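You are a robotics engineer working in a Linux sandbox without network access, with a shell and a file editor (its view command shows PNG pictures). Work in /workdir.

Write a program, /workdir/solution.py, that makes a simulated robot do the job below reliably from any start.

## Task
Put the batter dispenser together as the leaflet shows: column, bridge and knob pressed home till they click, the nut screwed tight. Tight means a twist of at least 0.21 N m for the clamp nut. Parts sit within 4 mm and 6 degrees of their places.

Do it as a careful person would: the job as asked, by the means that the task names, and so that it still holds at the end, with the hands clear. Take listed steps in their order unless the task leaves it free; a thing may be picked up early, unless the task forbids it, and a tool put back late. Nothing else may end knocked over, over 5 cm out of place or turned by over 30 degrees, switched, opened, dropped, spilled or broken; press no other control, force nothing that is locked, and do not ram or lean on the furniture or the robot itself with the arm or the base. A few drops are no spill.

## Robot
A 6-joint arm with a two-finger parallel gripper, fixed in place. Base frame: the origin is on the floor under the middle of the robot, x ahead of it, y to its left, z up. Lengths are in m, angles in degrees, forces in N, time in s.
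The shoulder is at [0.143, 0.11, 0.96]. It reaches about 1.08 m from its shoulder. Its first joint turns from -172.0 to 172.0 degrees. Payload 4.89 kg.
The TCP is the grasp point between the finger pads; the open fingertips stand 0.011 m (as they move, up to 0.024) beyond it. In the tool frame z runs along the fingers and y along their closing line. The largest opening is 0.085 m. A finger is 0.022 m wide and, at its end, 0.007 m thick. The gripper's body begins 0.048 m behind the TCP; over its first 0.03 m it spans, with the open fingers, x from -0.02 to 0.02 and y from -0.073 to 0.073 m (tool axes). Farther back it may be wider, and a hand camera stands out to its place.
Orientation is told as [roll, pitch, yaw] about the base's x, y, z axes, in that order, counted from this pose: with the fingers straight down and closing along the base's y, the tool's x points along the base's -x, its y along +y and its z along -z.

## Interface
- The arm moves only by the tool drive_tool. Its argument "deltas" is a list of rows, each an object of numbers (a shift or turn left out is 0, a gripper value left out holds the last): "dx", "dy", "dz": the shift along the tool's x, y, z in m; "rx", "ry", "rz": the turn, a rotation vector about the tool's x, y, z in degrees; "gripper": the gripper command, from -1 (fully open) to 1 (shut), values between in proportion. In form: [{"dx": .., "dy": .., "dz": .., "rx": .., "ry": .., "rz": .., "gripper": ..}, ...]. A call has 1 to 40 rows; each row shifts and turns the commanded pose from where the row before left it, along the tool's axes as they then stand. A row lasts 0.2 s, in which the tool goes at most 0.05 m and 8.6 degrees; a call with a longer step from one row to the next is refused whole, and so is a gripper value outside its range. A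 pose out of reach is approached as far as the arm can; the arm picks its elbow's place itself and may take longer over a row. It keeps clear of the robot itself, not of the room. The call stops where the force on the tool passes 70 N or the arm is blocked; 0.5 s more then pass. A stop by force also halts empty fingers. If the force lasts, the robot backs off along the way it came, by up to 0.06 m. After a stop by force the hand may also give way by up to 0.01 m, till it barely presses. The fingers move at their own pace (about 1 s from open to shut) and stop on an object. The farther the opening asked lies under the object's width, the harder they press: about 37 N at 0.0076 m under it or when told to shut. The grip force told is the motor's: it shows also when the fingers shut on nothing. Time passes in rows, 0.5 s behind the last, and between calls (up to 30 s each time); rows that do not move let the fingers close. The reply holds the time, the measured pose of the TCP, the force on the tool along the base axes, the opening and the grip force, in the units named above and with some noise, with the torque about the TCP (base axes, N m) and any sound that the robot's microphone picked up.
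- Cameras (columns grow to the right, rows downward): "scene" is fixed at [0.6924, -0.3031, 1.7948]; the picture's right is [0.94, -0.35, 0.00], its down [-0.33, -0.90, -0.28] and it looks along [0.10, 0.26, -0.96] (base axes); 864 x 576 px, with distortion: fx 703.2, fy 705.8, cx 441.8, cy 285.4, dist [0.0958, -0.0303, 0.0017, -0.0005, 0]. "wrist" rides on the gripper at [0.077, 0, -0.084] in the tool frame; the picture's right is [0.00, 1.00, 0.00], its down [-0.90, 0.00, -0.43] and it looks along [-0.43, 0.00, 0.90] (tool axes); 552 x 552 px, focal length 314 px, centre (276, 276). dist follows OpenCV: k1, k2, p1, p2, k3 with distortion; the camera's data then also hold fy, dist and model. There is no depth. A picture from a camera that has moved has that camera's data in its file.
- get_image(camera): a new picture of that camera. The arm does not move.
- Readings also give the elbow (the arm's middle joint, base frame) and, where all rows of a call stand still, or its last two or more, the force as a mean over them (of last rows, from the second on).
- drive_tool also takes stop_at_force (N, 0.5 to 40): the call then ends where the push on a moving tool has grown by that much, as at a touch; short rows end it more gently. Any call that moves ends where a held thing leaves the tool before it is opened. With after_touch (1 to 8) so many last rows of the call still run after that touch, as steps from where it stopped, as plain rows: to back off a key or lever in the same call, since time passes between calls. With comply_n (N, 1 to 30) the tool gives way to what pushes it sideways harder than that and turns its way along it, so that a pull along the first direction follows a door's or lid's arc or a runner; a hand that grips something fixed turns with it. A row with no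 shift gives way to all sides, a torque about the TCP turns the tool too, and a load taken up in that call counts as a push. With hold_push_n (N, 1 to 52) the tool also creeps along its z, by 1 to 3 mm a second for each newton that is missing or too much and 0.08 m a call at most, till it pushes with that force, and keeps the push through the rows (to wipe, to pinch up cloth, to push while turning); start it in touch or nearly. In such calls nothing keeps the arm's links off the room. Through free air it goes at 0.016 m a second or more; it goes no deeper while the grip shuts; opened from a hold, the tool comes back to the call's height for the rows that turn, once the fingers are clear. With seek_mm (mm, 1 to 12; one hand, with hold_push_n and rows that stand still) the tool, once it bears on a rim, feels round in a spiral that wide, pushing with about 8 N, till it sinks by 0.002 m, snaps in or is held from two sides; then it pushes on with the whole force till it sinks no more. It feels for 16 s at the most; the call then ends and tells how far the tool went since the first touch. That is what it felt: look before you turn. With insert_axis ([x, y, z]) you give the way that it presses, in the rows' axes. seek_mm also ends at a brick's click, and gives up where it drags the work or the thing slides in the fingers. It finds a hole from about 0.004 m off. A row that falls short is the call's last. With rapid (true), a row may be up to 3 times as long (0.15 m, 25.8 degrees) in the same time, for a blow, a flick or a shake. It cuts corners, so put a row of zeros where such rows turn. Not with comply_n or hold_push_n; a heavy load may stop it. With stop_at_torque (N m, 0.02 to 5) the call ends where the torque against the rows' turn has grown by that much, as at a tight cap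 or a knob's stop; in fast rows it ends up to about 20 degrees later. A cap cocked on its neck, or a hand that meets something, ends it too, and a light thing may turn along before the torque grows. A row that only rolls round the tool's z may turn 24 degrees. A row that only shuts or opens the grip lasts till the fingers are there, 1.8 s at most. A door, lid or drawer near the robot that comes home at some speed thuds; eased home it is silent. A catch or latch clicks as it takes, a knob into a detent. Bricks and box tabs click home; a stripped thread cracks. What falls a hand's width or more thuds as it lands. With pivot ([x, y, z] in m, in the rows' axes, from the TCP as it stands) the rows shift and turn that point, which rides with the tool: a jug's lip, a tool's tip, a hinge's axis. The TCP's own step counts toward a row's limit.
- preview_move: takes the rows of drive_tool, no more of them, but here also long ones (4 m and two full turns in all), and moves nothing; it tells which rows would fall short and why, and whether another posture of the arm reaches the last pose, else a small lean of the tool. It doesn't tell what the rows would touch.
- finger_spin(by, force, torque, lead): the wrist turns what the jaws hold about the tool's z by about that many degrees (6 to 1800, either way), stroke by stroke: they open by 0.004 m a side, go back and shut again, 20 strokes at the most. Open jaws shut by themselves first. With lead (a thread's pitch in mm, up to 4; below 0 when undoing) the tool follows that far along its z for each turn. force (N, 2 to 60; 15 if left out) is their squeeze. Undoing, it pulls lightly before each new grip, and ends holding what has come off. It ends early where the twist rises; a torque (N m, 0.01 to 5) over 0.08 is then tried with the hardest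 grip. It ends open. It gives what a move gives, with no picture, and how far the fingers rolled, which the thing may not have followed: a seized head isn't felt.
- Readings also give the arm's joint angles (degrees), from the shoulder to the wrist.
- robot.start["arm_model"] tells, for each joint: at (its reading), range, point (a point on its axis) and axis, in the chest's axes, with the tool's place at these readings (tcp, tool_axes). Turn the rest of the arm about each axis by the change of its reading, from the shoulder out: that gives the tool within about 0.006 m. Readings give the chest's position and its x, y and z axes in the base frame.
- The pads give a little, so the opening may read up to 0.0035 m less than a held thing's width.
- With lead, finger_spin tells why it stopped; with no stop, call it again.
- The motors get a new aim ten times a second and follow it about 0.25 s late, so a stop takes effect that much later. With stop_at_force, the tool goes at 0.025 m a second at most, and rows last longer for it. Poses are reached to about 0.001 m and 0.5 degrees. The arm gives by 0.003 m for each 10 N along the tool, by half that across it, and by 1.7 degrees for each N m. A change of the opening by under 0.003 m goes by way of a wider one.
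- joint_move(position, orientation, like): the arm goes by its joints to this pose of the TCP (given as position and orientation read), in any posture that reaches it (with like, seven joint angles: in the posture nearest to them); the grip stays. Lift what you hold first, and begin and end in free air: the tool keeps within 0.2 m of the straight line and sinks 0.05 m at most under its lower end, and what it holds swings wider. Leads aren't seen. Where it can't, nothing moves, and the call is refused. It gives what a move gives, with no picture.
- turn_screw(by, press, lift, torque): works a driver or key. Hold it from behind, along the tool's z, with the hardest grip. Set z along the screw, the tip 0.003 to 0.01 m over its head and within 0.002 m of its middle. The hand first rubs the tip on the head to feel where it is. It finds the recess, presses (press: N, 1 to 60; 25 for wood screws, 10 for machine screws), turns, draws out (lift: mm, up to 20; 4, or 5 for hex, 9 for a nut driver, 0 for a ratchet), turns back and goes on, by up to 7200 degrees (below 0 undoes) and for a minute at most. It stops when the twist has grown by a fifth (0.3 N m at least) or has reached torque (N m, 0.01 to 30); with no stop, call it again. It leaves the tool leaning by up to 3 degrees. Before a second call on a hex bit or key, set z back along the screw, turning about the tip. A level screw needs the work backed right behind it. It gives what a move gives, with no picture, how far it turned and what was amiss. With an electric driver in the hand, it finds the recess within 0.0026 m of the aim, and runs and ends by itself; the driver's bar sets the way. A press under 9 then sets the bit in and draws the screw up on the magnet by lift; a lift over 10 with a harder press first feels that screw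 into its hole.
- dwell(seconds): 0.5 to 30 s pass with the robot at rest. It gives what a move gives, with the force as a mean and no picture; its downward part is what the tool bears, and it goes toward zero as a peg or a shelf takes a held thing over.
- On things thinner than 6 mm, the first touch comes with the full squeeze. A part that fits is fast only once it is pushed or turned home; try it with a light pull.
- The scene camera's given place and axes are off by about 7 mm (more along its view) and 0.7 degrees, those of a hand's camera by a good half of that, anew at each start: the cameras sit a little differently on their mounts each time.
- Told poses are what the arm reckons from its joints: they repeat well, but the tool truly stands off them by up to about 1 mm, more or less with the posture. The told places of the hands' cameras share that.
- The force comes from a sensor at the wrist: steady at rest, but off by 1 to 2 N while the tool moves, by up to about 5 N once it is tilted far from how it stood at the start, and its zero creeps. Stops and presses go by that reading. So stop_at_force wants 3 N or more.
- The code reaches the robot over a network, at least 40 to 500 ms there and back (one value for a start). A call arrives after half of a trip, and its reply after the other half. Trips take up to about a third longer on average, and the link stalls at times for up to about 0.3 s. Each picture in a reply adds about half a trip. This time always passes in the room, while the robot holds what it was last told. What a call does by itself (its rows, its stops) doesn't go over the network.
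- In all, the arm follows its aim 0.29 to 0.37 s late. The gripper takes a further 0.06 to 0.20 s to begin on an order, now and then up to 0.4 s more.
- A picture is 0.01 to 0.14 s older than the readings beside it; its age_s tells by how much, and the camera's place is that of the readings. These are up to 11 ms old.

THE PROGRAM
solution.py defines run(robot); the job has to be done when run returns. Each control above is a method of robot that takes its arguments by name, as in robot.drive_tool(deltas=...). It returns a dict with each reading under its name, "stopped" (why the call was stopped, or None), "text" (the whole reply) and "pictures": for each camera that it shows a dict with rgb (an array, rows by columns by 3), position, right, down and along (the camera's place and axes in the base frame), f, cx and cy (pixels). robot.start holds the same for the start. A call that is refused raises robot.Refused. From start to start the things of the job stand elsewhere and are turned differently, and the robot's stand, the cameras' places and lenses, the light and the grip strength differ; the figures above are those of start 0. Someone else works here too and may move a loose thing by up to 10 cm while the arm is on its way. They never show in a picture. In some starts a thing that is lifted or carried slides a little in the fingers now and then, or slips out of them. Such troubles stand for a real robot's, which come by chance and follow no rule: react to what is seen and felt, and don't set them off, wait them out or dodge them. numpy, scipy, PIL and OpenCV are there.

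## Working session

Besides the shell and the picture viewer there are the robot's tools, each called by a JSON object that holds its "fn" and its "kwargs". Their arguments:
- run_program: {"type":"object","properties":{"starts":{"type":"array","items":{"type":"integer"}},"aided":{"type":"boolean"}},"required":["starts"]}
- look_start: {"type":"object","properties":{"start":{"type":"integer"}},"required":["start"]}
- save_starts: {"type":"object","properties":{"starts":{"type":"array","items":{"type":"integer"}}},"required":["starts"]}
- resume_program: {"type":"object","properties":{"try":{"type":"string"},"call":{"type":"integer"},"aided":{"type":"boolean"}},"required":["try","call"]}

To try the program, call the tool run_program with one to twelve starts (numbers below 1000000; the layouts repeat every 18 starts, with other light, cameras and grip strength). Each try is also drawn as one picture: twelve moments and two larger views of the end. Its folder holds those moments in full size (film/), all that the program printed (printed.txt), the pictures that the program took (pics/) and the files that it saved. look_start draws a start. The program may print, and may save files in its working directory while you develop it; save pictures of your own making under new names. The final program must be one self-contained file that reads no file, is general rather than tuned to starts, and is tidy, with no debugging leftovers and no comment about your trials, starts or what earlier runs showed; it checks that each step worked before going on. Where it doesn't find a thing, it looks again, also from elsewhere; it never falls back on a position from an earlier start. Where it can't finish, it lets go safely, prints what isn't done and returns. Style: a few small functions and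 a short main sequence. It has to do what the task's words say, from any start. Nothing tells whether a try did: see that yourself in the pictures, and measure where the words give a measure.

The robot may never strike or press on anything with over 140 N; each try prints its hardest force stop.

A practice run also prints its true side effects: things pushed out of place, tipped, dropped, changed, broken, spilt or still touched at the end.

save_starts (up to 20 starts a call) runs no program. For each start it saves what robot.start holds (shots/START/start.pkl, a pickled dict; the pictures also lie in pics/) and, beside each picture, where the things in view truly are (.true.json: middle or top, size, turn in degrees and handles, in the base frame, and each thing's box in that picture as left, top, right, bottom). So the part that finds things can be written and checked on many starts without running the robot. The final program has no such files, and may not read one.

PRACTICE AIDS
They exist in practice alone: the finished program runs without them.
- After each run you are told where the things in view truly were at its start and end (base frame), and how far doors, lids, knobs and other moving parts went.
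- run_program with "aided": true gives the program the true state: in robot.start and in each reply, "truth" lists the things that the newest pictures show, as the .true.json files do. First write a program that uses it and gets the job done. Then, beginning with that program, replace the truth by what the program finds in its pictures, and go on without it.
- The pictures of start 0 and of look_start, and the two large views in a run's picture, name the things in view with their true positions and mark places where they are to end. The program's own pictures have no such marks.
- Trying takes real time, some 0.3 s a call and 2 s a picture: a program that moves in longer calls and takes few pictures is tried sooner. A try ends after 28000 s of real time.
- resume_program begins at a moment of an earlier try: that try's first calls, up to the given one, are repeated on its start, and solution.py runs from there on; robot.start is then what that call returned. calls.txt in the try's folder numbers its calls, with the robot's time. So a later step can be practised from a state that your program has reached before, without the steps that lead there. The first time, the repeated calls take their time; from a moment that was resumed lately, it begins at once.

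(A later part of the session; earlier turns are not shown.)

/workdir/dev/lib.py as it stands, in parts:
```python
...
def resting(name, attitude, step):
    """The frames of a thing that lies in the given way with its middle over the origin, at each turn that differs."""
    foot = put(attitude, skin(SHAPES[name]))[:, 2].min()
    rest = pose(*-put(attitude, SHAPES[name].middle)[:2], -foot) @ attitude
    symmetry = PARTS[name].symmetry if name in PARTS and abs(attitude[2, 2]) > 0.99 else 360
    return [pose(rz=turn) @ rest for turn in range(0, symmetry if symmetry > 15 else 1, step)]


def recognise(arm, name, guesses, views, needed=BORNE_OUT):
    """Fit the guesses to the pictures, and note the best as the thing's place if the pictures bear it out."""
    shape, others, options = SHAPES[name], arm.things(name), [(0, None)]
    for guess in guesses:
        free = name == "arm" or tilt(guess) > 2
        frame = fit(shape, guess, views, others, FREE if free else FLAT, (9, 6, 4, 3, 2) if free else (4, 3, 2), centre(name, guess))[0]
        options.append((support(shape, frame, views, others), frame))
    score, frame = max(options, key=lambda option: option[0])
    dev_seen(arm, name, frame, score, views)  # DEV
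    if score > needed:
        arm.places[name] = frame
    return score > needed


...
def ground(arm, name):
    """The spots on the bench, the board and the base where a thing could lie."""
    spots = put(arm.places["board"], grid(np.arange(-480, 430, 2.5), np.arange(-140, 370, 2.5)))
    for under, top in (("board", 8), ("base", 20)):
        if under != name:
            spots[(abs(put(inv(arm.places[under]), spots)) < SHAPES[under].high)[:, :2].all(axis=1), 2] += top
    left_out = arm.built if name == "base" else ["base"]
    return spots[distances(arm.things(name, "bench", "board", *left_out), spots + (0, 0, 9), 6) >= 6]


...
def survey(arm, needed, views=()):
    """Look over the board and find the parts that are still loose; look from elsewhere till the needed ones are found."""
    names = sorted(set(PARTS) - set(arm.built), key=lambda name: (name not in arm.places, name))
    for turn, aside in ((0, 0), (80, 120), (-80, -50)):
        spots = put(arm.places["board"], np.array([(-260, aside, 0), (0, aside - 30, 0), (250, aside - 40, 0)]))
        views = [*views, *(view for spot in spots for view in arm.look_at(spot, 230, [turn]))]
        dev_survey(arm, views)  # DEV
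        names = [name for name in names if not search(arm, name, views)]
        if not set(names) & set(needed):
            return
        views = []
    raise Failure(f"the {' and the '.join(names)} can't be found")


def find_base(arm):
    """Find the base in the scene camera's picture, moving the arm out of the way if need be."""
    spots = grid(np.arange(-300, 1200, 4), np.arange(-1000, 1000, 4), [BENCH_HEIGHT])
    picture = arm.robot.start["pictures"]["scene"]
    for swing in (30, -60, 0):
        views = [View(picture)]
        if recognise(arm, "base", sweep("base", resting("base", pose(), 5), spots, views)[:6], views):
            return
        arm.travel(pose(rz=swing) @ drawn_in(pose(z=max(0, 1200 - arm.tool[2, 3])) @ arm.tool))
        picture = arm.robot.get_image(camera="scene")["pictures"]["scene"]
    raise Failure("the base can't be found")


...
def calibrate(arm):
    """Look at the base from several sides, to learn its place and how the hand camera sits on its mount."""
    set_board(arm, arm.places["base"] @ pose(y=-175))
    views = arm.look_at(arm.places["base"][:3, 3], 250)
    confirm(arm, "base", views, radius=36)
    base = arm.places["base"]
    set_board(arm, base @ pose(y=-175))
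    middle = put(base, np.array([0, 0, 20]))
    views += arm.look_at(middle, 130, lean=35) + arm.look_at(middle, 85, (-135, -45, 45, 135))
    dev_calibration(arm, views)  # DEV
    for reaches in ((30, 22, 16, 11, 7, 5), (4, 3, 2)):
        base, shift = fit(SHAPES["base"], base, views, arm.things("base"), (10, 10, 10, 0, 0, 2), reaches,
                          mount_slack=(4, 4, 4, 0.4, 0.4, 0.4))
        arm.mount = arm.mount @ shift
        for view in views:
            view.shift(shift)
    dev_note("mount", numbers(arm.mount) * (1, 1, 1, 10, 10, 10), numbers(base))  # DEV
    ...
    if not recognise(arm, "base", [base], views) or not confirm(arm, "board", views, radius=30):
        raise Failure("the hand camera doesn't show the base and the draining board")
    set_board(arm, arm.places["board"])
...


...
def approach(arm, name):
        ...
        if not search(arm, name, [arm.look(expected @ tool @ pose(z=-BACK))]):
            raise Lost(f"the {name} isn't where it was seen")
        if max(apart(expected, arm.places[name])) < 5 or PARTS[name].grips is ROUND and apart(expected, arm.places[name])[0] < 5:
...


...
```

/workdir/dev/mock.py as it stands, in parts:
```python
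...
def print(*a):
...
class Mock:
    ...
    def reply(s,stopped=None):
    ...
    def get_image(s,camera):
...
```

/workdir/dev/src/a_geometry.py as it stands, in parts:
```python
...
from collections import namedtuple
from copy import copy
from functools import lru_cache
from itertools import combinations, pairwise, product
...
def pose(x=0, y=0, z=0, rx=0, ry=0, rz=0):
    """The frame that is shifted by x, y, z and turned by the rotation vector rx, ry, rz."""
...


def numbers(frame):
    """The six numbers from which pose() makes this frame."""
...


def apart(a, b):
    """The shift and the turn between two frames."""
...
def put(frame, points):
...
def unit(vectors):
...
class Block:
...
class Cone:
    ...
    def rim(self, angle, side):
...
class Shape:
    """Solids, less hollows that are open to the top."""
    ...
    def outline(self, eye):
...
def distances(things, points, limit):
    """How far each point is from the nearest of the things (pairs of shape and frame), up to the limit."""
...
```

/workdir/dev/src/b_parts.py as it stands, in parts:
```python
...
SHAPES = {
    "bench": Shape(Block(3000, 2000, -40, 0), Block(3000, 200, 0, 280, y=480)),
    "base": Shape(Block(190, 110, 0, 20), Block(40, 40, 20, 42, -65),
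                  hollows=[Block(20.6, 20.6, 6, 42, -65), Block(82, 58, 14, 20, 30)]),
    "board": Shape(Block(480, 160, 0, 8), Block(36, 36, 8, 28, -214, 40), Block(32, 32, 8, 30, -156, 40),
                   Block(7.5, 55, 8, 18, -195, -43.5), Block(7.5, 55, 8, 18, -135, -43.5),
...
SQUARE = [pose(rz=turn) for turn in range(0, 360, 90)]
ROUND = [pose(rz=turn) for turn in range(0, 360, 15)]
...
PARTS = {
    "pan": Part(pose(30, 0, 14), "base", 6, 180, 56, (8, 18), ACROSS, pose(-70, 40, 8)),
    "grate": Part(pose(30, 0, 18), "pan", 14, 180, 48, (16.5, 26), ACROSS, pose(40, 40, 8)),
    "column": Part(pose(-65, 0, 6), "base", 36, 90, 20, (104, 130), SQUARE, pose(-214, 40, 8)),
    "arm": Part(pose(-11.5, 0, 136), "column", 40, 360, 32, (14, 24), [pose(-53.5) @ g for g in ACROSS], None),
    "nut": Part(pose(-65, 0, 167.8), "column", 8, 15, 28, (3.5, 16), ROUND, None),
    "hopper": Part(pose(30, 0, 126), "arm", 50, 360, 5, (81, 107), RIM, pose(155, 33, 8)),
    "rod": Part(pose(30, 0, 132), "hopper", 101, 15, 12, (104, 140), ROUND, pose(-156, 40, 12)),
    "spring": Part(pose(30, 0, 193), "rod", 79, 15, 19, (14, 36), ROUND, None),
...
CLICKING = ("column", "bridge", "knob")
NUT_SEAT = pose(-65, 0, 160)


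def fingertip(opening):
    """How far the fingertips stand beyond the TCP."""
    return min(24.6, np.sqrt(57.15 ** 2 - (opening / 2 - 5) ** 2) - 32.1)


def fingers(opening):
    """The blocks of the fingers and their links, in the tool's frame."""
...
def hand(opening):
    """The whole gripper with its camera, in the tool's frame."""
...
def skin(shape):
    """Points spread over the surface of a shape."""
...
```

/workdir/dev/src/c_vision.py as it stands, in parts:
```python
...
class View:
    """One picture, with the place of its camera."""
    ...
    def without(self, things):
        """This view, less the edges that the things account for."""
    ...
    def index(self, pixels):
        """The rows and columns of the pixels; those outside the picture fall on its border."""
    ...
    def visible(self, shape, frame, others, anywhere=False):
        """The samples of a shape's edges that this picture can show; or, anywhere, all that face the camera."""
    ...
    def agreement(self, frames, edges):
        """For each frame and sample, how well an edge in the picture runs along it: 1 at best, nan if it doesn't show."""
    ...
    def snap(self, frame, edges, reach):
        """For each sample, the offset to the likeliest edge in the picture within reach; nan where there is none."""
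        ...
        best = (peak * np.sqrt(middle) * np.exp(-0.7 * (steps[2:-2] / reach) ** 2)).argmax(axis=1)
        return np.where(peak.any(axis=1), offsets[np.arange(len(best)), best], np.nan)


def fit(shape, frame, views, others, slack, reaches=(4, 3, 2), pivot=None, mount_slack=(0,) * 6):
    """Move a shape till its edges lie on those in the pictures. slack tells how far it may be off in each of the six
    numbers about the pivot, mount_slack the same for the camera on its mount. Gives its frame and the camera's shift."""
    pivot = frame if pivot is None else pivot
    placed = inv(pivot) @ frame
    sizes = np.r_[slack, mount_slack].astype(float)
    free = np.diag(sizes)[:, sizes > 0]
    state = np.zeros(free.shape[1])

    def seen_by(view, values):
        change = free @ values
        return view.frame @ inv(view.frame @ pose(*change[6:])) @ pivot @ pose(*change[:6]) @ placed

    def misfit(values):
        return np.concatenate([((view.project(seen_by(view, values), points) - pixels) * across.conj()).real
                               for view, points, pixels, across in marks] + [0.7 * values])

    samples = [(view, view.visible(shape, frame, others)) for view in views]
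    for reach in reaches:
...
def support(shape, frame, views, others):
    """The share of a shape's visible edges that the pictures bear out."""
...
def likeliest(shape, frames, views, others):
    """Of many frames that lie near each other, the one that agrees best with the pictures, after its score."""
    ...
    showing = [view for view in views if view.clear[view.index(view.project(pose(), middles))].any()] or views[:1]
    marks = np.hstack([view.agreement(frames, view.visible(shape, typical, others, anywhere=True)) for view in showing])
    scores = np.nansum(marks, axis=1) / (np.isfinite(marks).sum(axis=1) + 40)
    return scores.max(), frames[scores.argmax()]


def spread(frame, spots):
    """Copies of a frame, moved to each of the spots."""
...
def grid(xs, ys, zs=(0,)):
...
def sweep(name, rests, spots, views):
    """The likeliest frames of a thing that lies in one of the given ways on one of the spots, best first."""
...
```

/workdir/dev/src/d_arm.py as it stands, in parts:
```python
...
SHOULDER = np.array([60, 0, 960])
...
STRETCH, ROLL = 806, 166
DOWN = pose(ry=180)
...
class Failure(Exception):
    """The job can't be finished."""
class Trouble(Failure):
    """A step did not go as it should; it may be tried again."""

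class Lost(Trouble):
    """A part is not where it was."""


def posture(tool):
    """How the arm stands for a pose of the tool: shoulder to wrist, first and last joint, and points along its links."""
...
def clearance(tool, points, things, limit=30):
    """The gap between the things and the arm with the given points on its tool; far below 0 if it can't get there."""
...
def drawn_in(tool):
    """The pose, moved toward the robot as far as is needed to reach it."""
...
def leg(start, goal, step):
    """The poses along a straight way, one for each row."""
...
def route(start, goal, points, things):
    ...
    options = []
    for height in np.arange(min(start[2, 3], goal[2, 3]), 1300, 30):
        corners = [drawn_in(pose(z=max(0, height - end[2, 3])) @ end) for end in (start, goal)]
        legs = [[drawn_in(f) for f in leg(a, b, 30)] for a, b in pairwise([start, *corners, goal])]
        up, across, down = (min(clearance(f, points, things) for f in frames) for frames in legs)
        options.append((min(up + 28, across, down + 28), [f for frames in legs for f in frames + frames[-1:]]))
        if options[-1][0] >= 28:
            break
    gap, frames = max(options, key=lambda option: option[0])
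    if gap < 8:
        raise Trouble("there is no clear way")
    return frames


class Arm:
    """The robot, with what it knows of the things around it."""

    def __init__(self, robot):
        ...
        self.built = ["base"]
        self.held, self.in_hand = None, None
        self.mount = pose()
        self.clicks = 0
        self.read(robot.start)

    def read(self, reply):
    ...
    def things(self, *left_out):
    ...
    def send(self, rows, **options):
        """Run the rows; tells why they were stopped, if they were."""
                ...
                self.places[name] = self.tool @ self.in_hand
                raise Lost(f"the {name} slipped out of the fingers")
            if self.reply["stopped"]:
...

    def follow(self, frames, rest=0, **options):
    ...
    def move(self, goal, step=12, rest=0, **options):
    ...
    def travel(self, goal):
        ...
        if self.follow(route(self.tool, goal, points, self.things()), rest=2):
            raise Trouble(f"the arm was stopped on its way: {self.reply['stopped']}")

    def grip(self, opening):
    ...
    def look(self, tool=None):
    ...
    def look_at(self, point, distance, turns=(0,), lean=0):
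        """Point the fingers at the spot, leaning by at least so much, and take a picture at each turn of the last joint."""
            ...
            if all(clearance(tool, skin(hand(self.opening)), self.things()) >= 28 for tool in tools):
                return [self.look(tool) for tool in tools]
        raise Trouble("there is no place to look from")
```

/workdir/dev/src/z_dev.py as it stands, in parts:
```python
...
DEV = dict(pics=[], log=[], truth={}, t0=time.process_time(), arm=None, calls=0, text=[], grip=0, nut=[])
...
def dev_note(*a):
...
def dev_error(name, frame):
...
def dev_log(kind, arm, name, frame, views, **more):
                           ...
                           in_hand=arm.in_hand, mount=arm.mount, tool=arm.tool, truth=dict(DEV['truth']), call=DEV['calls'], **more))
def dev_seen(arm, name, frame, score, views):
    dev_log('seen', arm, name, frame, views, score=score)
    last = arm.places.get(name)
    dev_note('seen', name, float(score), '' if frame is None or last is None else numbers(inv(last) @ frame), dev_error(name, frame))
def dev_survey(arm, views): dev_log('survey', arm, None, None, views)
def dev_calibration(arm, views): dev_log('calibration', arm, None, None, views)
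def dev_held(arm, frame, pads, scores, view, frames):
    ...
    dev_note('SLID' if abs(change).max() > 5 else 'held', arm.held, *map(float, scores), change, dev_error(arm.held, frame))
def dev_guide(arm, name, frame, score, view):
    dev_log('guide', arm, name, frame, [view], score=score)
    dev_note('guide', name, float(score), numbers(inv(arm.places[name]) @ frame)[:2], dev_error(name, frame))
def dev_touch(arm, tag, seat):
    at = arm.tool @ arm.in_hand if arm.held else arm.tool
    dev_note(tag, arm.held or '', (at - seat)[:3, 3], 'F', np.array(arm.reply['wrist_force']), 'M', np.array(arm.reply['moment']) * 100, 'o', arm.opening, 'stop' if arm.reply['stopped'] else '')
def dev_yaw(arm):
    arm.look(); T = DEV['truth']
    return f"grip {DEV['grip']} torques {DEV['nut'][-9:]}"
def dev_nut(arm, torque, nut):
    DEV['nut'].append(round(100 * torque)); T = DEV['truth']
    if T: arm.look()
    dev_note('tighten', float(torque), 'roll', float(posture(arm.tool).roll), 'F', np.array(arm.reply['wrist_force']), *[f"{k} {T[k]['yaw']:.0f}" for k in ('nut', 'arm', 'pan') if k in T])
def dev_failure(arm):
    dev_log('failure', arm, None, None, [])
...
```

```bash
cd /workdir; cp -r dev/src dev/src_v2; python - <<'E'
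import re
def sub(path, old, new):
    s=open(path).read(); assert s.count(old)==1,(path,old,s.count(old)); open(path,'w').write(s.replace(old,new))
b='dev/src/b_parts.py'
sub(b,'''    "bench": Shape(Block(3000, 2000, -40, 0), Block(3000, 200, 0, 280, y=480)),
''','''    # The bench comes with the leaflets at its back, other work on its left and the two walls.
    "bench": Shape(Block(3000, 2000, -40, 0), Block(3000, 200, 0, 280, y=480), Block(700, 250, 0, 45, -665, 255),
                   Block(200, 2000, 0, 2000, 532), Block(3000, 200, 0, 2000, y=680)),
''')
sub(b,'''}


# seat:''','''}
BOWL, HANDLE = Shape(*SHAPES["hopper"].solids[:3]), Shape(*SHAPES["hopper"].solids[3:])

# seat:''')
sub(b,'''(104, 130), SQUARE, pose(-214''','''(104, 130), SQUARE + [pose(z=-44) @ g for g in SQUARE], pose(-214''')
sub(b,'''(104, 140), ROUND, pose(-156''','''(104, 140), ROUND + [pose(z=-42) @ g for g in ROUND], pose(-156''')
sub(b,'''NUT_SEAT = pose(-65, 0, 160)
''','''NUT_SEAT = pose(-65, 0, 160)

# Where a guiding part meets the next one, and how a part may lie after a fall.
MOUTHS = {"pan": (0, 0, 18), "column": (0, 0, 160), "arm": (41.5, 0, 12), "hopper": (0, 0, 24), "rod": (0, 0, 140)}
SIDE, OVER = pose(ry=90), pose(ry=180)
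FALLEN = {"pan": [OVER], "grate": [OVER], "column": [SIDE], "nut": [SIDE, OVER], "rod": [pose(ry=93)], "spring": [SIDE],
          "bridge": [OVER], "knob": [SIDE, OVER]}
''')
c='dev/src/c_vision.py'
sub(c,'''        return np.where(peak.any(axis=1), offsets[np.arange(len(best)), best], np.nan)

''','''        return np.where(peak.any(axis=1), offsets[np.arange(len(best)), best], np.nan)

    def likeness(self, shape, frame, others):
        """The shape, with the edges that this picture shows on it in place of its own."""
        rows, columns = np.nonzero(self.clear & (abs(self.field) > 0.4))
        pixels = columns + 1j * rows
        ends = pixels + 1j * np.exp(0.5j * np.angle(self.field[rows, columns]))
        camera = inv(frame) @ self.frame
        ways, aside = (unit(np.c_[p.real, p.imag, np.ones(len(p))] @ inv(self.lens).T) @ camera[:3, :3].T for p in (pixels, ends))
        depth = np.zeros((len(pixels), 1))
        for _ in range(50):
            gap = distances([(shape, pose())], camera[:3, 3] + depth * ways, 15) - 0.5
            depth += gap[:, None]
        edges = np.c_[camera[:3, 3] + depth * ways, depth * (aside - ways)][gap < 0.2]
        edges = edges[abs(self.snap(frame, edges, 1)) < 0.5]
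        marked = copy(shape)
        marked.outline = lambda eye: edges[::len(edges) // 500 + 1]
        edges = self.visible(marked, frame, others)
        return marked

''')
sub(c,'''    marks = np.hstack([view.agreement(frames, view.visible(shape, typical, others, anywhere=True)) for view in showing])
    scores = np.nansum(marks, axis=1) / (np.isfinite(marks).sum(axis=1) + 40)
    return scores.max(), frames[scores.argmax()]
''','''    samples = [(view, view.visible(shape, typical, others, anywhere=True)) for view in showing]
    for every in (5, 1):
        marks = np.hstack([view.agreement(frames, edges[::every]) for view, edges in samples])
        scores = np.nansum(marks, axis=1) / (np.isfinite(marks).sum(axis=1) + 40 / every)
        frames = frames[np.argsort(-scores)[:len(frames) // 15 + 30]]
    return scores.max(), frames[0]
''')
d='dev/src/d_arm.py'
sub(d,'''class Lost(Trouble):
    """A part is not where it was."""


''','')
sub(d,'''    for height in np.arange(min(start[2, 3], goal[2, 3]), 1300, 30):
        corners = [drawn_in(pose(z=max(0, height - end[2, 3])) @ end) for end in (start, goal)]
        legs = [[drawn_in(f) for f in leg(a, b, 30)] for a, b in pairwise([start, *corners, goal])]
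        up, across, down = (min(clearance(f, points, things) for f in frames) for frames in legs)
        options.append((min(up + 28, across, down + 28), [f for frames in legs for f in frames + frames[-1:]]))
        if options[-1][0] >= 28:
            break
''','''    at_start, at_goal = (min(clearance(end, points, things), 6) for end in (start, goal))
    for inward, height in product((0, 90), np.arange(min(start[2, 3], goal[2, 3]), 1300, 30)):
        corners = [drawn_in(pose(*unit(SHOULDER[:2] - end[:2, 3]) * inward, max(0, height - end[2, 3])) @ end) for end in (start, goal)]
        legs = [[drawn_in(f) for f in leg(a, b, 30)] for a, b in pairwise([start, *corners, goal])]
        up, across, down = (min(clearance(f, points, things) for f in frames) for frames in legs)
        gap = min(30 + 4 * (up - at_start), across, 30 + 4 * (down - at_goal))
        options.append((gap - len(options) / 10, [f for frames in legs for f in frames + frames[-1:]]))
        if gap >= 28:
            break
''')
sub(d,"    if gap < 8:\n","    if gap < 6:\n")
sub(d,'''        self.held, self.in_hand = None, None
''','''        self.upset, self.empty = set(), []
        self.held, self.in_hand, self.likeness = None, None, None
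''')
sub(d,"        self.clicks = 0\n","        self.clicks = self.knocks = 0\n")
sub(d,'''                raise Lost(f"the {name} slipped''','''                self.upset.add(name)
                raise Trouble(f"the {name} slipped''')
sub(d,'''            raise Trouble(f"the arm was stopped on its way: {self.reply['stopped']}")
''','''            self.knocks += 1
            raise (Trouble if self.knocks < 2 else Failure)("the arm was stopped on its way")
''')
sub(d,'''                return [self.look(tool) for tool in tools]
''','''                backward = apart(self.tool, tools[-1])[1] < apart(self.tool, tools[0])[1]
                return [self.look(tool) for tool in (tools[::-1] if backward else tools)]
''')
sub(d,'''    """The robot, with what it knows of the things around it."""
''','''    """The robot, with what it knows of the things around it: their places, which are built on, which may have fallen
    over, the spots that a close look showed to be empty, and how the held part sits and shows in the fingers."""
''')
E
cat > dev/src/e_find.py <<'E'
# ---------------------------------------------------------------- finding the things

BENCH_HEIGHT = 740
AS_EXPECTED, BORNE_OUT = 0.3, 0.4
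FLAT, FREE = (4, 4, 0.2, 0, 0, 3), (6, 6, 8, 10, 10, 5)


def tilt(frame):
    return np.degrees(np.arccos(np.clip(frame[2, 2], -1, 1)))


def middle(name, frame):
    return put(frame, SHAPES[name].middle)


def resting(name, attitude, step):
    """The frames of a thing that lies in the given way with its middle over the origin, at each turn that differs."""
    foot = put(attitude, skin(SHAPES[name]))[:, 2].min()
    rest = pose(*-middle(name, attitude)[:2], -foot) @ attitude
    symmetry = PARTS[name].symmetry if name in PARTS and abs(attitude[2, 2]) > 0.99 else 360
    return [pose(rz=turn) @ rest for turn in np.arange(0, symmetry if symmetry > 15 else 1, step)]


def recognise(arm, name, guesses, views, needed=BORNE_OUT):
    """Fit the guesses to the pictures, and note the best as the thing's place if the pictures bear it out.
    A thing is taken to stand level unless near pictures show clearly that it doesn't."""
    shape, others, options = SHAPES[name], arm.things(name), [(0, 0, None)]
    for guess in guesses:
        spot, level = middle(name, guess), tilt(guess) < 0.01
        near = name in PARTS and sum(norm(view.frame[:3, 3] - spot) < 330 for view in views) > 1
        fits = [(FLAT, (4, 3, 2), 0.07)] * int(level) + [(FREE, (9, 6, 4, 3, 2), 0)] * int(near or name == "arm" or not level)
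        for slack, reaches, favour in fits:
            frame = fit(shape, guess, views, others, slack, reaches, pose(*spot))[0]
            options.append((support(shape, frame, views, others), favour, frame))
    score, _, frame = max(options, key=lambda option: option[0] + option[1])
    dev_seen(arm, name, frame, score, views, options)  # DEV
    if score > needed:
        arm.places[name] = frame
    return score > needed


def nearby(name, frame, views, others, radius=9, turns=(-6, -4, -2, 0, 2, 4, 6)):
    """The likeliest frame of a thing within a small shift and turn of the given one, after its score."""
    pivot, shifts = pose(*middle(name, frame)), grid(*[np.arange(-radius, radius + 1, 1.0)] * 2)
    turned = [pivot @ pose(rz=turn) @ inv(pivot) @ frame for turn in turns]
    return likeliest(SHAPES[name], np.vstack([spread(f, f[:3, 3] + shifts) for f in turned]), views, others)


def confirm(arm, name, views, radius=9):
    """See whether the thing is near its known place, and note just where."""
    return recognise(arm, name, [nearby(name, arm.places[name], views, arm.things(name), radius)[1]], views, AS_EXPECTED)


def still_there(arm, name, view):
    """Whether a picture shows the thing at its known place."""
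    others = arm.things(name) + ([(SHAPES[arm.held], arm.tool @ arm.in_hand)] if arm.held else [])
    score, frame = nearby(name, arm.places[name], [view], others, 12, [0])
    dev_there(arm, name, frame, score, view)  # DEV
    return score > 0.12 and apart(arm.places[name], frame)[0] < 3.5


def ground(arm, name):
    """The spots on the bench, the board and the base where a thing could lie."""
    spots = put(arm.places["board"], grid(np.arange(-480, 430, 2.5), np.arange(-140, 370, 2.5)))
    for under, top in (("board", 8), ("base", 20)):
        if under != name:
            spots[(abs(put(inv(arm.places[under]), spots)) < SHAPES[under].high)[:, :2].all(axis=1), 2] += top
    for spot in arm.empty:
        spots = spots[norm((spots - spot)[:, :2], axis=1) > 15]
    left_out = arm.built if name == "base" else ["base"]
    return spots[distances(arm.things(name, "board", *left_out), spots + (0, 0, 9), 6) >= 6]


def search(arm, name, views):
    """Find a thing in the pictures: where it was last, or else lying anywhere on and around the board."""
    views = [view.without(arm.things(name, "bench")) for view in views]
    if name in arm.places and name not in arm.upset and confirm(arm, name, views):
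        return True
    known = [arm.places.pop(name)] if name in arm.places else []
    if known and name in PARTS:
        arm.upset.add(name)
    guesses, spots, step = [], ground(arm, name), max(3, 250 / SHAPES[name].high[:2].max())
    if name in arm.upset:
        known += [arm.places[on] @ at for on, at in (("base", PARTS[name].seat), ("board", PARTS[name].home)) if at is not None]
        guesses += [nearby(name, frame, views, arm.things(name))[1] for frame in known]
        for attitude in FALLEN.get(name, ()):
            guesses += sweep(name, resting(name, attitude, 500 / norm(SHAPES[name].high - SHAPES[name].low)), spots, views)[:6]
    upright = sweep(name, resting(name, pose(), step), spots, views)[:8]
    if name == "arm":
        tilts = [pose(z=12, rx=rx, ry=ry) for rx, ry in product((-16, 0, 16), (-9, 0, 9))]
        guesses += [guess @ pose(rz=turn) @ tipped for guess in upright[:2] for turn in (0, 180) for tipped in tilts]
    return recognise(arm, name, upright + guesses, views)


def survey(arm, needed, views=None):
    """Look over the bench and find the parts that are still loose; look from elsewhere till the needed ones are found."""
    names = sorted(set(PARTS) - set(arm.built), key=lambda name: (name not in arm.places or name in arm.upset, name))
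    views = views or arm.look_at(arm.places["base"][:3, 3], 300)
    for turn, aside in ((0, 0), (80, 120), (-80, -50), (0, 220)):
        spots = put(arm.places["board"], np.array([(-260, aside, 0), (0, aside - 30, 0), (250, aside - 40, 0)]))
        views = [*views, *(view for spot in spots for view in arm.look_at(spot, 230, [turn]))]
        dev_survey(arm, views)  # DEV
        names = [name for name in names if not search(arm, name, views)]
        if not set(names) & set(needed):
            return
        views = []
        arm.upset.update(names)
    raise Failure(f"the {' and the '.join(names)} can't be found")


def inspect(arm, name):
    """Take a near picture of a thing's place from each of two sides."""
    frame = arm.places[name]
    arm.grip(85)
    return arm.look_at(np.r_[middle(name, frame)[:2], put(frame, skin(SHAPES[name]))[:, 2].max()], 105, (-90, 90))


def find_handle(arm, views):
    """Note which way the hopper's handle points."""
    frame = arm.places["hopper"]
    others = arm.things("hopper") + [(BOWL, frame)]
    views = [view.without(arm.things("hopper", "bench")) for view in views]
    sectors = np.array([frame @ pose(rz=turn) for turn in range(360)]).reshape(18, 20, 4, 4)
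    options = [likeliest(HANDLE, frames, views, others) for frames in sectors]
    dev_handle(arm, options, views)  # DEV
    arm.places["hopper"] = max(options, key=lambda option: option[0])[1]


def locate(arm, name):
    """Find just where a part is, from near by."""
    for _ in range(5):
        if name not in arm.places:
            survey(arm, [name])
        spot, views = middle(name, arm.places[name]), inspect(arm, name)
        if not search(arm, name, views):
            arm.empty.append(spot)
        elif norm(middle(name, arm.places[name]) - spot) < 15:
            arm.empty = []
            return find_handle(arm, views) if name == "hopper" else None
    arm.empty = []
    raise Trouble(f"the {name} isn't where it was seen")


def find_stand(arm):
    """Find the base anew, with all that is built on it. Tells whether it has been moved."""
    base = arm.places["base"]
    found = search(arm, "base", arm.look_at(base[:3, 3], 330, (-90, 90)))
    shift = arm.places.get("base", base) @ inv(base)
    arm.places["base"] = base
    if not found:
        raise Trouble("the base doesn't show")
    arm.places.update({name: shift @ arm.places[name] for name in arm.built})
    return apart(base, arm.places["base"])[0] > 3


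def find_base(arm):
    """Find the base in the scene camera's picture, moving the arm out of the way if need be."""
    spots = grid(np.arange(-300, 1200, 4), np.arange(-1000, 1000, 4), [BENCH_HEIGHT])
    picture = arm.robot.start["pictures"]["scene"]
    for _ in range(3):
        views = [View(picture)]
        if recognise(arm, "base", sweep("base", resting("base", pose(), 5), spots, views)[:6], views):
            return
        arm.travel(pose(rz=25) @ drawn_in(pose(z=max(0, 1200 - arm.tool[2, 3])) @ arm.tool))
        picture = arm.robot.get_image(camera="scene")["pictures"]["scene"]
    raise Failure("the base can't be found")


def set_board(arm, board):
    arm.places.update(bench=board, board=board)
    arm.places.update({name: board @ part.home for name, part in PARTS.items() if part.home is not None})


def calibrate(arm):
    """Look at the base from several sides, to learn its place and how the hand camera sits on its mount."""
    set_board(arm, arm.places["base"] @ pose(y=-175))
    views = arm.look_at(arm.places["base"][:3, 3], 250)
    confirm(arm, "base", views, radius=36)
    base = arm.places["base"]
    set_board(arm, base @ pose(y=-175))
    top = put(base, np.array([0, 0, 20]))
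    views += arm.look_at(top, 130, lean=35) + arm.look_at(top, 85, (-135, -45, 45, 135))
    dev_calibration(arm, views)  # DEV
    for reaches in ((30, 22, 16, 11, 7, 5), (4, 3, 2)):
        base, shift = fit(SHAPES["base"], base, views, arm.things("base"), (10, 10, 10, 0, 0, 2), reaches,
                          mount_slack=(4, 4, 4, 0.4, 0.4, 0.4))
        arm.mount = arm.mount @ shift
        for view in views:
            view.shift(shift)
    dev_note("mount", numbers(arm.mount) * (1, 1, 1, 10, 10, 10), numbers(base))  # DEV
    set_board(arm, base @ pose(y=-175))
    if not recognise(arm, "base", [base], views) or not confirm(arm, "board", views, radius=30):
        raise Failure("the hand camera doesn't show the base and the draining board")
    set_board(arm, arm.places["board"])
    return views


E
cat > dev/src/f_plan.py <<'E'
# ---------------------------------------------------------------- choosing a grip

BACK, LIFT, HOVER, SLACK, HOLDER = 70, 32, 26, 14, 18
LEANS = range(0, 57, 7)


def grasp(grip, width, band, lean):
    """The tool's frame for a grip, leaning about the closing line, with no corner of a fingertip past the band."""
    inset = min(13, (band[1] - band[0]) / 2)
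    corner = inset * abs(np.cos(np.radians(lean))) + 11 * abs(np.sin(np.radians(lean)))
    height = band[0] + corner if abs(lean) < 100 else band[1] - corner
    return grip @ pose(z=height, ry=lean) @ DOWN @ pose(z=inset - fingertip(width))


def holds(name, frame, others):
    """The tool's frames, in the part's own, for all grips that suit the way it lies."""
    part = PARTS[name]
    corners = grid((-11, 11), (0, -part.width / 2 - SLACK, part.width / 2 + SLACK), [fingertip(part.width)])
    for grip, lean in product(part.grips, {*LEANS, *np.negative(LEANS)}):
        x, y, z = (frame @ grip)[2, :3]
        tool = frame @ grasp(grip, part.width, part.band, 7 * round(np.degrees(np.arctan2(x, z)) / 7) + lean)
        if tilt(frame) < 45:
            yield inv(frame) @ tool
        elif abs(y) < 0.4:
            for _ in range(5):
                tool = pose(z=2 - distances(others, put(tool, corners), 2).min()) @ tool
            if put(tool, corners[:2])[:, 2].min() < (frame @ grip @ pose(z=np.mean(part.band)))[2, 3] - 2.5:
                yield inv(frame) @ tool


def room(tool, width, rise, own, others):
    """How much room the hand has to come to a grip on the thing `own`, and to rise from there; below 0 if none."""
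    shut, wide = skin(hand(width)), skin(hand(width + SLACK))
    if tool[2, 2] > -0.5 or abs(posture(tool).roll) > ROLL or posture(pose(z=rise + 5) @ tool).stretch > STRETCH:
        return -1
    checks = [(tool @ pose(z=-back), wide, [own] + others) for back in (0, BACK + 5, 25, 50)]
    checks += [(pose(z=up) @ tool, shut, others) for up in (0, rise / 2, rise)]
    if any(clearance(*check, limit=2) < 0.7 for check in checks):
        return -1
    return clearance(tool @ pose(z=-12), wide, others, limit=12)


def alike(name, frame):
    """The frames in which the part lies just as it does in this one."""
    return np.array([frame @ pose(rz=turn) for turn in range(0, 360, PARTS[name].symmetry)])


def seats(arm, name):
    """The frames in which the part sits right: in line with the part that guides it, and turned as the base is."""
    guide, base = PARTS[name].guide, arm.places["base"]
    seat = base @ PARTS[name].seat
    if guide in MOUTHS:
        mouth = np.array(MOUTHS[guide])
        seat[:2, 3] += (put(arm.places[guide], mouth) - put(base @ PARTS[guide].seat, mouth))[:2]
    return alike(name, seat)


def spare_places(arm, name):
    """Frames in which the part can be put by: first standing, then on its side with its top toward the robot."""
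    spots = put(arm.places["board"], np.vstack([grid((-215, -170, 170, 230), (170, 230, 290)), grid((-330, 310), (-70, 40))]))
    spots = sorted(spots, key=lambda spot: norm(spot - SHOULDER))
    standing = [pose(*spot) @ rest for spot in spots for rest in resting(name, pose(), 30)]
    lying = [pose(*spot) @ rest for spot in spots for rest in resting(name, SIDE, 30) if rest[:2, 2] @ unit(SHOULDER - spot)[:2] > 0.85]
    if name == "rod":
        yield arm.places["board"] @ PARTS["rod"].home
    for frame in standing * (name != "rod") + lying:
        points = put(frame, skin(SHAPES[name]))
        points[:, 2] = np.maximum(points[:, 2], frame[2, 3] + 25)
        if distances(arm.things(name), points, 25).min() > 20:
            yield frame


def best_grip(arm, name, start, goals, rise):
    """The most upright and balanced grip that has room both at the start and at one of the goals; None if there is none."""
    width, shape, others = PARTS[name].width, SHAPES[name], arm.things(name)
    best, at_goal = (-np.inf, None), {}

    def cost(tool):
        leans = tilt(start @ tool @ DOWN) + min(tilt(frame) for frame in goals @ tool @ DOWN)
        lever = abs(tool[2, 3] - shape.middle[2]) * norm(start[:2, 2])
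        return leans / 14 + lever / 20 + abs(posture(start @ tool).roll) / 400

    for tool in sorted(holds(name, start, others), key=cost):
        if best[0] > 17 - cost(tool):
            break
        here = room(start @ tool, width, LIFT, (shape, start), others)
        for goal in goals if here > 0 else ():
            key = tuple(np.round(goal @ tool, 2).ravel())
            if key not in at_goal:
                at_goal[key] = room(goal @ tool, width, rise, (shape, goal), others)
            if at_goal[key] > 0:
                score = min(here, 9) + min(at_goal[key], 9) - cost(tool) - abs(posture(goal @ tool).roll) / 400
                best = max(best, (score, tool), key=lambda option: option[0])
    return best[1]


def plan(arm, name):
    """A grip that takes the part to its seat. Failing that, a grip and a spare place that bring it a step nearer."""
    start, goals, rise = arm.places[name], seats(arm, name), PARTS[name].entry + HOVER
    if (tool := best_grip(arm, name, start, goals, rise)) is not None:
        return tool, None
    for spare in spare_places(arm, name):
        nearer = tilt(start) > 45 if tilt(spare) > 45 else best_grip(arm, name, spare, goals, rise) is not None
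        if nearer and (tool := best_grip(arm, name, start, alike(name, spare), HOLDER + HOVER)) is not None:
            return tool, spare
    raise Failure(f"there is no way to grip the {name}")


def within_reach(arm, goals, rise):
    """The one of the goals to which the held part is best taken as it sits in the fingers; None if there is none."""
    width, shape, others = PARTS[arm.held].width, SHAPES[arm.held], arm.things()
    options = [(min(room(tool, width, rise, (shape, goal), others), 9) - abs(posture(tool).roll) / 400, goal)
               for goal in goals for tool in [goal @ inv(arm.in_hand)]]
    gap, goal = max(options, key=lambda option: option[0], default=(-1, None))
    return goal if gap > -1 else None


E
cat > dev/src/g_job.py <<'E'
# ---------------------------------------------------------------- taking and placing

def approach(arm, name):
    """Bring the open hand before the part and see that it is still there. Gives what plan() gives."""
    for last in (False, True):
        tool, spare = plan(arm, name)
        arm.grip(PARTS[name].width + SLACK)
        if still_there(arm, name, arm.look(arm.places[name] @ tool @ pose(z=-BACK))) or last:
            return tool, spare
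        locate(arm, name)


def pick(arm, name):
    """Grip the part and lift it. Gives the spare place to take it to, if it can't go straight to its seat."""
    tool, spare = approach(arm, name)
    goal = arm.places[name] @ tool
    for back, step in ((BACK - 8, 4), (8, 5), (0, 2)):
        if arm.move(goal @ pose(z=-back), step, stop_at_force=5):
            raise Trouble(f"the fingers met something on their way to the {name}")
    x, _, z, _, pitch, _ = numbers(inv(arm.tool) @ goal)
    arm.grip(0)
    dev_note("grip", name, arm.opening, arm.reply["grip_force"], numbers(inv(goal) @ arm.tool), 'lean', tilt(goal @ DOWN), 'spare' * (spare is not None))  # DEV
    if abs(arm.opening - PARTS[name].width) > 3:
        raise Trouble(f"the fingers missed the {name}")
    arm.held, arm.in_hand = name, pose(x, 0, z, ry=pitch) @ inv(tool)
    view = arm.look()
    arm.likeness = view.likeness(SHAPES[name], arm.tool @ arm.in_hand, arm.things())
    dev_likeness(arm, view)  # DEV
    if arm.move(pose(z=LIFT) @ arm.tool, 6):
        raise Trouble(f"the {name} didn't come up")
    return spare


def check_grip(arm, view):
    """See how the held part sits in the fingers, against how it showed when it was gripped. Tells whether it has slid."""
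    shape, others, expected = arm.likeness, arm.things(), arm.tool @ arm.in_hand
    pads = arm.tool @ pose(z=fingertip(arm.opening) - 8)
    shifts = grid(np.arange(-4, 4.1), [0]) @ pads[:3, :3].T + grid([0], [0], np.arange(-32, 9))[:, None]
    pitched = [pads @ pose(ry=pitch) @ inv(pads) @ expected for pitch in np.arange(-45, 46, 1.5)]
    slides = np.vstack([spread(frame, frame[:3, 3] + shifts.reshape(-1, 3)) for frame in pitched])
    slid = slides[np.nansum(view.agreement(slides, view.visible(shape, expected, others)), axis=1).argmax()]
    frames = [expected] + [fit(shape, frame, [view], others, (1, 0.3, 0.6, 0.3, 1, 0.3), pivot=pads)[0] for frame in (expected, slid)]
    scores = [support(shape, frame, [view], others) for frame in frames]
    frame = frames[np.argmax(np.subtract(scores, (0, 0.04, 0.1)))]
    dev_held(arm, frame, pads, scores, view, frames)  # DEV
    arm.in_hand = inv(arm.tool) @ frame
    return max(apart(expected, frame)) > 5


def lower(arm, seat, entry):
    """Lower the held part onto its seat, feeling for the way in where it bears on a rim. Tells whether it got there."""
    def down():
        return (arm.tool @ arm.in_hand - seat)[2, 3] < min(entry / 3.5, 4.5)

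    clicks = arm.clicks
    for height, step in ((entry + HOVER - 6, 3), (entry + 4, 4), (-4, 2)):
        if arm.move(pose(z=height) @ seat @ inv(arm.in_hand), step, stop_at_force=4):
            break
    dev_touch(arm, "touch", seat)  # DEV
    for _ in range(2):
        if not down():
            check_grip(arm, arm.look())
        if not down() or arm.held in CLICKING and arm.clicks <= clicks:
            arm.move(pose(z=(seat - arm.tool @ arm.in_hand)[2, 3] - 6) @ arm.tool, 1.5, stop_at_force=9)
            dev_touch(arm, "push", seat)  # DEV
        if down():
            return True
        arm.send([{}] * 5, hold_push_n=10, seek_mm=4, insert_axis=(-arm.tool[2, :3]).tolist())
        dev_touch(arm, "seek", seat)  # DEV
    return down()


def let_go(arm, width, frame=None):
    """Open the fingers and draw back. A held part is left in the given frame."""
    if arm.held:
        arm.upset.discard(arm.held)
        arm.places[arm.held], arm.held = frame, None
    arm.grip(width + SLACK)
    arm.move(drawn_in(arm.tool @ pose(z=-BACK)), 8, rest=2)


def set_down(arm, spare=None):
    """Put the held part by: at the given spare place, or at any other that can be reached."""
    for frame in [spare] * 2 * (spare is not None) + list(spare_places(arm, arm.held)) * 2:
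        frame = within_reach(arm, alike(arm.held, frame), HOLDER + HOVER - 8)
        if frame is not None and not check_grip(arm, arm.look(drawn_in(pose(z=HOLDER + HOVER) @ frame @ inv(arm.in_hand)))):
            lower(arm, frame, HOLDER)
            return let_go(arm, PARTS[arm.held].width, frame)
    raise Failure(f"there is no place to set the {arm.held} down")


def place(arm, name):
    """Put the held part on its seat and let go."""
    part = PARTS[name]
    for _ in range(4):
        if (seat := within_reach(arm, seats(arm, name), part.entry + HOVER - 8)) is None:
            break
        view = arm.look(drawn_in(pose(z=part.entry + HOVER) @ seat @ inv(arm.in_hand)))
        if check_grip(arm, view):
            continue
        if not any(still_there(arm, other, view) for other in (part.guide, *arm.built)):
            if find_stand(arm):
                continue
            arm.travel(view.tool)
        if lower(arm, seat, part.entry):
            return let_go(arm, part.width, seat)
        arm.move(pose(z=part.entry + HOVER + (seat - arm.tool @ arm.in_hand)[2, 3]) @ arm.tool, 4)
    raise Trouble(f"the {name} doesn't go onto its seat")


def sits(arm, name):
    """Whether the part was last seen on its seat."""
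    frame = arm.places[name]
    seat = min(seats(arm, name), key=lambda seat: apart(seat, frame)[1])
    shift = middle(name, frame) - middle(name, seat)
    turn = apart(seat, frame)[1] if PARTS[name].symmetry > 15 else tilt(frame)
    dev_note("sits", name, shift, float(turn))  # DEV
    return norm(shift[:2]) < 4.5 and abs(shift[2]) < 2.5 and turn < 3.5


def review(arm, guide):
    """See just where the guiding part stands; put it on again if it has come off."""
    if not confirm(arm, guide, inspect(arm, guide)) and find_stand(arm):
        confirm(arm, guide, inspect(arm, guide))
    if guide == arm.built[-1] != "base" and not sits(arm, guide):
        install(arm, arm.built.pop())


def attempt(arm, name):
    """Take the part to its seat, or to a spare place on the way there. Tells whether it sits on its seat."""
    review(arm, PARTS[name].guide)
    locate(arm, name)
    if not sits(arm, name):
        if (spare := pick(arm, name)) is not None:
            set_down(arm, spare)
            return False
        place(arm, name)
        locate(arm, name)
    return sits(arm, name)


def install(arm, name):
    """Bring a part to its seat, from wherever it lies or has fallen."""
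    troubled = False
    for _ in range(9):
        try:
            if troubled:
                set_down(arm) if arm.held else let_go(arm, PARTS[name].width)
                survey(arm, [name])
            troubled = False
            if attempt(arm, name):
                arm.upset.discard(name)
                return arm.built.append(name)
        except Trouble as trouble:
            print(f"Trying again: {trouble}.")
            dev_note("TROUBLE", trouble)  # DEV
            troubled = True
    raise Failure(f"the {name} can't be brought to its seat")


# ---------------------------------------------------------------- screwing and pressing

SNUG, TIGHT, AIM = 0.12, 0.22, 0.28
STROKE = 112


def stroke(arm, nut):
    """The poses of the tool for one stroke round the nut, as upright as the arm's reach allows."""
    width, others = PARTS["nut"].width, arm.things("nut")
    grips = sorted(ROUND, key=lambda grip: abs(posture(nut @ grip @ DOWN).roll))
    for lean, grip, side in product(LEANS, grips, (1, -1)):
        tool = grasp(grip, width, (5.5, 18), side * lean)
        frames = [nut @ pose(rz=turn) @ tool for turn in np.linspace(STROKE / 2, -STROKE / 2, 16)]
        if all(room(frame, width, 8, (SHAPES["nut"], nut), others) > 0 for frame in frames[::-3]):
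            return frames
    raise Failure("the arm can't turn the nut")


def turn_back(arm, frames):
    arm.grip(PARTS["nut"].width + 8)
    arm.follow(frames[min(range(len(frames)), key=lambda i: apart(frames[i], arm.tool)[1])::-1])


def twist(arm, nut, by):
    """Turn the hand clockwise about the nut's axis. Gives the torque about that axis."""
    arm.follow([nut @ pose(rz=-by) @ inv(nut) @ arm.tool])
    return arm.reply["moment"][2] + np.cross((arm.tool - nut)[:3, 3] / 1000, arm.reply["wrist_force"])[2]


def tighten(arm, nut, frames):
    """Turn the nut on in small steps with the hardest grip, till the torque aimed at is reached or the fingers have
    slipped round more than one of its flats. Gives the highest torque."""
    free, torques = np.mean([twist(arm, nut, 0) for _ in range(4)]), [0]
    arm.grip(0)
    while len(torques) < 22 and torques[-1] < AIM:
        torques.append(twist(arm, nut, 2.5) - free)
    dev_nut(arm, torques)  # DEV
    turn_back(arm, frames)
    return max(torques)


def screw(arm):
    """Run the nut down stroke by stroke and tighten it; where the fingers slip first, quick strokes take it farther."""
    width, nut = PARTS["nut"].width, arm.places["base"] @ NUT_SEAT
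    nut[:2, 3] = arm.places["nut"][:2, 3]
    frames, torque = stroke(arm, nut), 0
    dev_note("stroke lean", tilt(frames[0] @ DOWN))  # DEV
    arm.grip(width + 8)
    arm.travel(frames[0] @ pose(z=-40))
    arm.move(frames[0], 4, stop_at_force=5)
    for count in range(28):
        arm.grip(width - 4.5)
        seated = "torque" in str(arm.follow(frames[1:], stop_at_torque=0.1)) or count > 21
        dev_touch(arm, f"turned {count}", nut)  # DEV
        turn_back(arm, frames)
        if seated and (torque := tighten(arm, nut, frames)) > SNUG:
            break
    for quick, enough in ((0, AIM), (2, AIM), (2, TIGHT), (2, TIGHT)):
        if torque < enough:
            for _ in range(quick):
                arm.grip(0)
                arm.follow(frames[3::3], rapid=True)
                dev_touch(arm, "quick", nut)  # DEV
                turn_back(arm, frames)
            torque = max(torque, tighten(arm, nut, frames))
    let_go(arm, width)
    arm.places["nut"] = nut
    dev_note("SCREWED", count, dev_yaw(arm))  # DEV
    print(f"The nut took {torque:.2f} N m." if torque >= TIGHT else f"Not done: the nut took only {torque:.2f} N m.")


def press(arm, name):
    """Press on the top of a part with the shut fingertips, to make it click home."""
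    spot = arm.places[name] @ {"column": pose(z=170), "bridge": pose(-30, 0, 19), "knob": pose(z=30)}[name]
    own, others = (SHAPES[name], pose(z=-3) @ arm.places[name]), arm.things(name)
    arm.grip(0)
    for lean, grip in product(LEANS, sorted(ROUND, key=lambda grip: abs(posture(spot @ grip @ DOWN).roll))):
        tool = spot @ grip @ pose(ry=lean) @ DOWN @ pose(x=11 if lean else 0, z=-fingertip(0))
        if room(pose(z=1) @ tool, 0, 15, own, others) > 5:
            arm.travel(pose(z=15) @ tool)
            arm.move(pose(z=-7) @ tool, 1, stop_at_force=12)
            dev_touch(arm, "press " + name, spot)  # DEV
            arm.move(pose(z=15) @ tool, 2)
            return let_go(arm, -SLACK)


def press_home(arm):
    """Press on the parts that click till as many have been heard to click home as are in place."""
    names = [name for name in CLICKING if name in arm.built]
    for name in names * 2 + names[:1]:
        if arm.clicks < len(names):
            press(arm, name)
    if arm.clicks < len(names):
        print(f"Not done: the {' or the '.join(names)} wasn't heard to click.")
        arm.clicks = len(names)


def stand_clear(arm):
    """Put down what is still held and take the hand away."""
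    with suppress(Failure):
        if arm.held:
            set_down(arm)
    with suppress(Failure):
        if arm.held:
            arm.move(pose(z=-350) @ arm.tool, 4, stop_at_force=4)
            let_go(arm, PARTS[arm.held].width, arm.tool @ arm.in_hand)
        arm.travel(drawn_in(pose(z=60) @ arm.tool @ pose(z=-60)))


def run(robot):
    arm = Arm(robot)
    try:
        find_base(arm)
        survey(arm, PARTS, calibrate(arm))
        for name in PARTS:
            install(arm, name)
            if name == "nut":
                screw(arm)
            press_home(arm)
    except (Failure, robot.Refused) as failure:
        print(f"Not done: {failure}. Still loose: {', '.join(name for name in PARTS if name not in arm.built) or 'nothing'}.")
        dev_failure(arm)  # DEV
    stand_clear(arm)


E
python - <<'E'
def sub(path, old, new):
    s=open(path).read(); assert s.count(old)==1,(path,old,s.count(old)); open(path,'w').write(s.replace(old,new))
sub('/workdir/dev/src/a_geometry.py','from copy import copy\n','from contextlib import suppress\nfrom copy import copy\n')
z='/workdir/dev/src/z_dev.py'
sub(z,'''def dev_seen(arm, name, frame, score, views):
    dev_log('seen', arm, name, frame, views, score=score)
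    last = arm.places.get(name)
    dev_note('seen', name, float(score), ''','''def dev_there(arm, name, frame, score, view):
    dev_log('there', arm, name, frame, [view], score=score)
    dev_note('there', name, float(score), numbers(inv(arm.places[name]) @ frame)[:2])
def dev_likeness(arm, view):
    dev_log('likeness', arm, arm.held, arm.tool @ arm.in_hand, [view], score=0)
    dev_note('likeness', arm.held, len(arm.likeness.outline(0)), dev_error(arm.held, arm.tool @ arm.in_hand))
def dev_handle(arm, options, views):
    o = sorted(options, key=lambda o: -o[0]); yaw = lambda f: round(np.degrees(np.arctan2(f[1, 0], f[0, 0])))
    dev_log('handle', arm, 'hopper', o[0][1], views, score=o[0][0])
    dev_note('handle', *[f'{s:.2f}@{yaw(f)}' for s, f in o[:4]], 'true', DEV['truth'].get('hopper', {}).get('yaw'))
def dev_seen(arm, name, frame, score, views, options):
    dev_log('seen', arm, name, frame, views, score=score, options=options, upset=set(arm.upset))
    last = arm.places.get(name)
    dev_note('seen', name, float(score), '/'.join(f'{o[0]:.2f}' for o in options[1:3]) if len(options) < 4 else f'of{len(options)}', ''')
s=open(z).read(); a=s.index('def dev_guide'); b=s.index('def dev_touch'); s=s[:a]+s[b:]
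a=s.index('def dev_yaw'); b=s.index('def dev_failure')
s=s[:a]+'''def dev_yaw(arm):
    return f"grip {DEV['grip']} torques {DEV['nut']}"
def dev_nut(arm, torques):
    T = DEV['truth']
    if T: arm.look()
    DEV['nut'].append((round(100 * max(torques)), round(T['nut']['yaw'] - T['arm']['yaw']) if T else 0))
    dev_note('tighten', [round(100 * t) for t in torques], DEV['nut'][-1])
'''+s[b:]
open(z,'w').write(s)
E
python dev/build.py lib; (OMP_NUM_THREADS=1 timeout 560 python dev/mock.py 6 > tmp/m6.txt 2>&1 &) ; OMP_NUM_THREADS=1 timeout 560 python dev/mock.py 10 drop:column:0,90,130:-120,110 > tmp/m10.txt 2>&1; sleep 5; tail -n 12 tmp/m6.txt tmp/m10.txt
```

```text
1278 lines
==> tmp/m6.txt <==
[593 #269 p54] SCREWED 19 grip 40 torques [(30, 154)]
The nut took 0.30 N m.
END pan 0.1/0/0 grate 0.1/0/0 column 0.4/-0/0 arm 0.4/0/0 nut 0.0/0/0 hopper 0.7/-0/0 rod 0.8/0/0 spring 0.8/0/0 bridge 1.0/-0/0 knob 0.8/0/0
clicks 3 cpu 172 clock 962.0000000000542

==> tmp/m10.txt <==
Trying again: the column slipped out of the fingers.
[217 #100 p32] TROUBLE the column slipped out of the fingers
  mock: released arm off seat [-318.59 -245.02 -135.98   -0.00    0.00   45.03] low 740.0
[751 #336 p77] SCREWED 19 grip 40 torques [(30, 67)]
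The nut took 0.30 N m.
END pan 0.1/0/0 grate 0.2/-0/0 column 0.0/-0/0 arm 0.2/0/0 nut 0.2/0/0 hopper 1.4/0/0 rod 1.4/0/0 spring 1.4/0/0 bridge 1.2/0/0 knob 1.1/0/0
clicks 3 cpu 406 clock 1113.2000000000735
```

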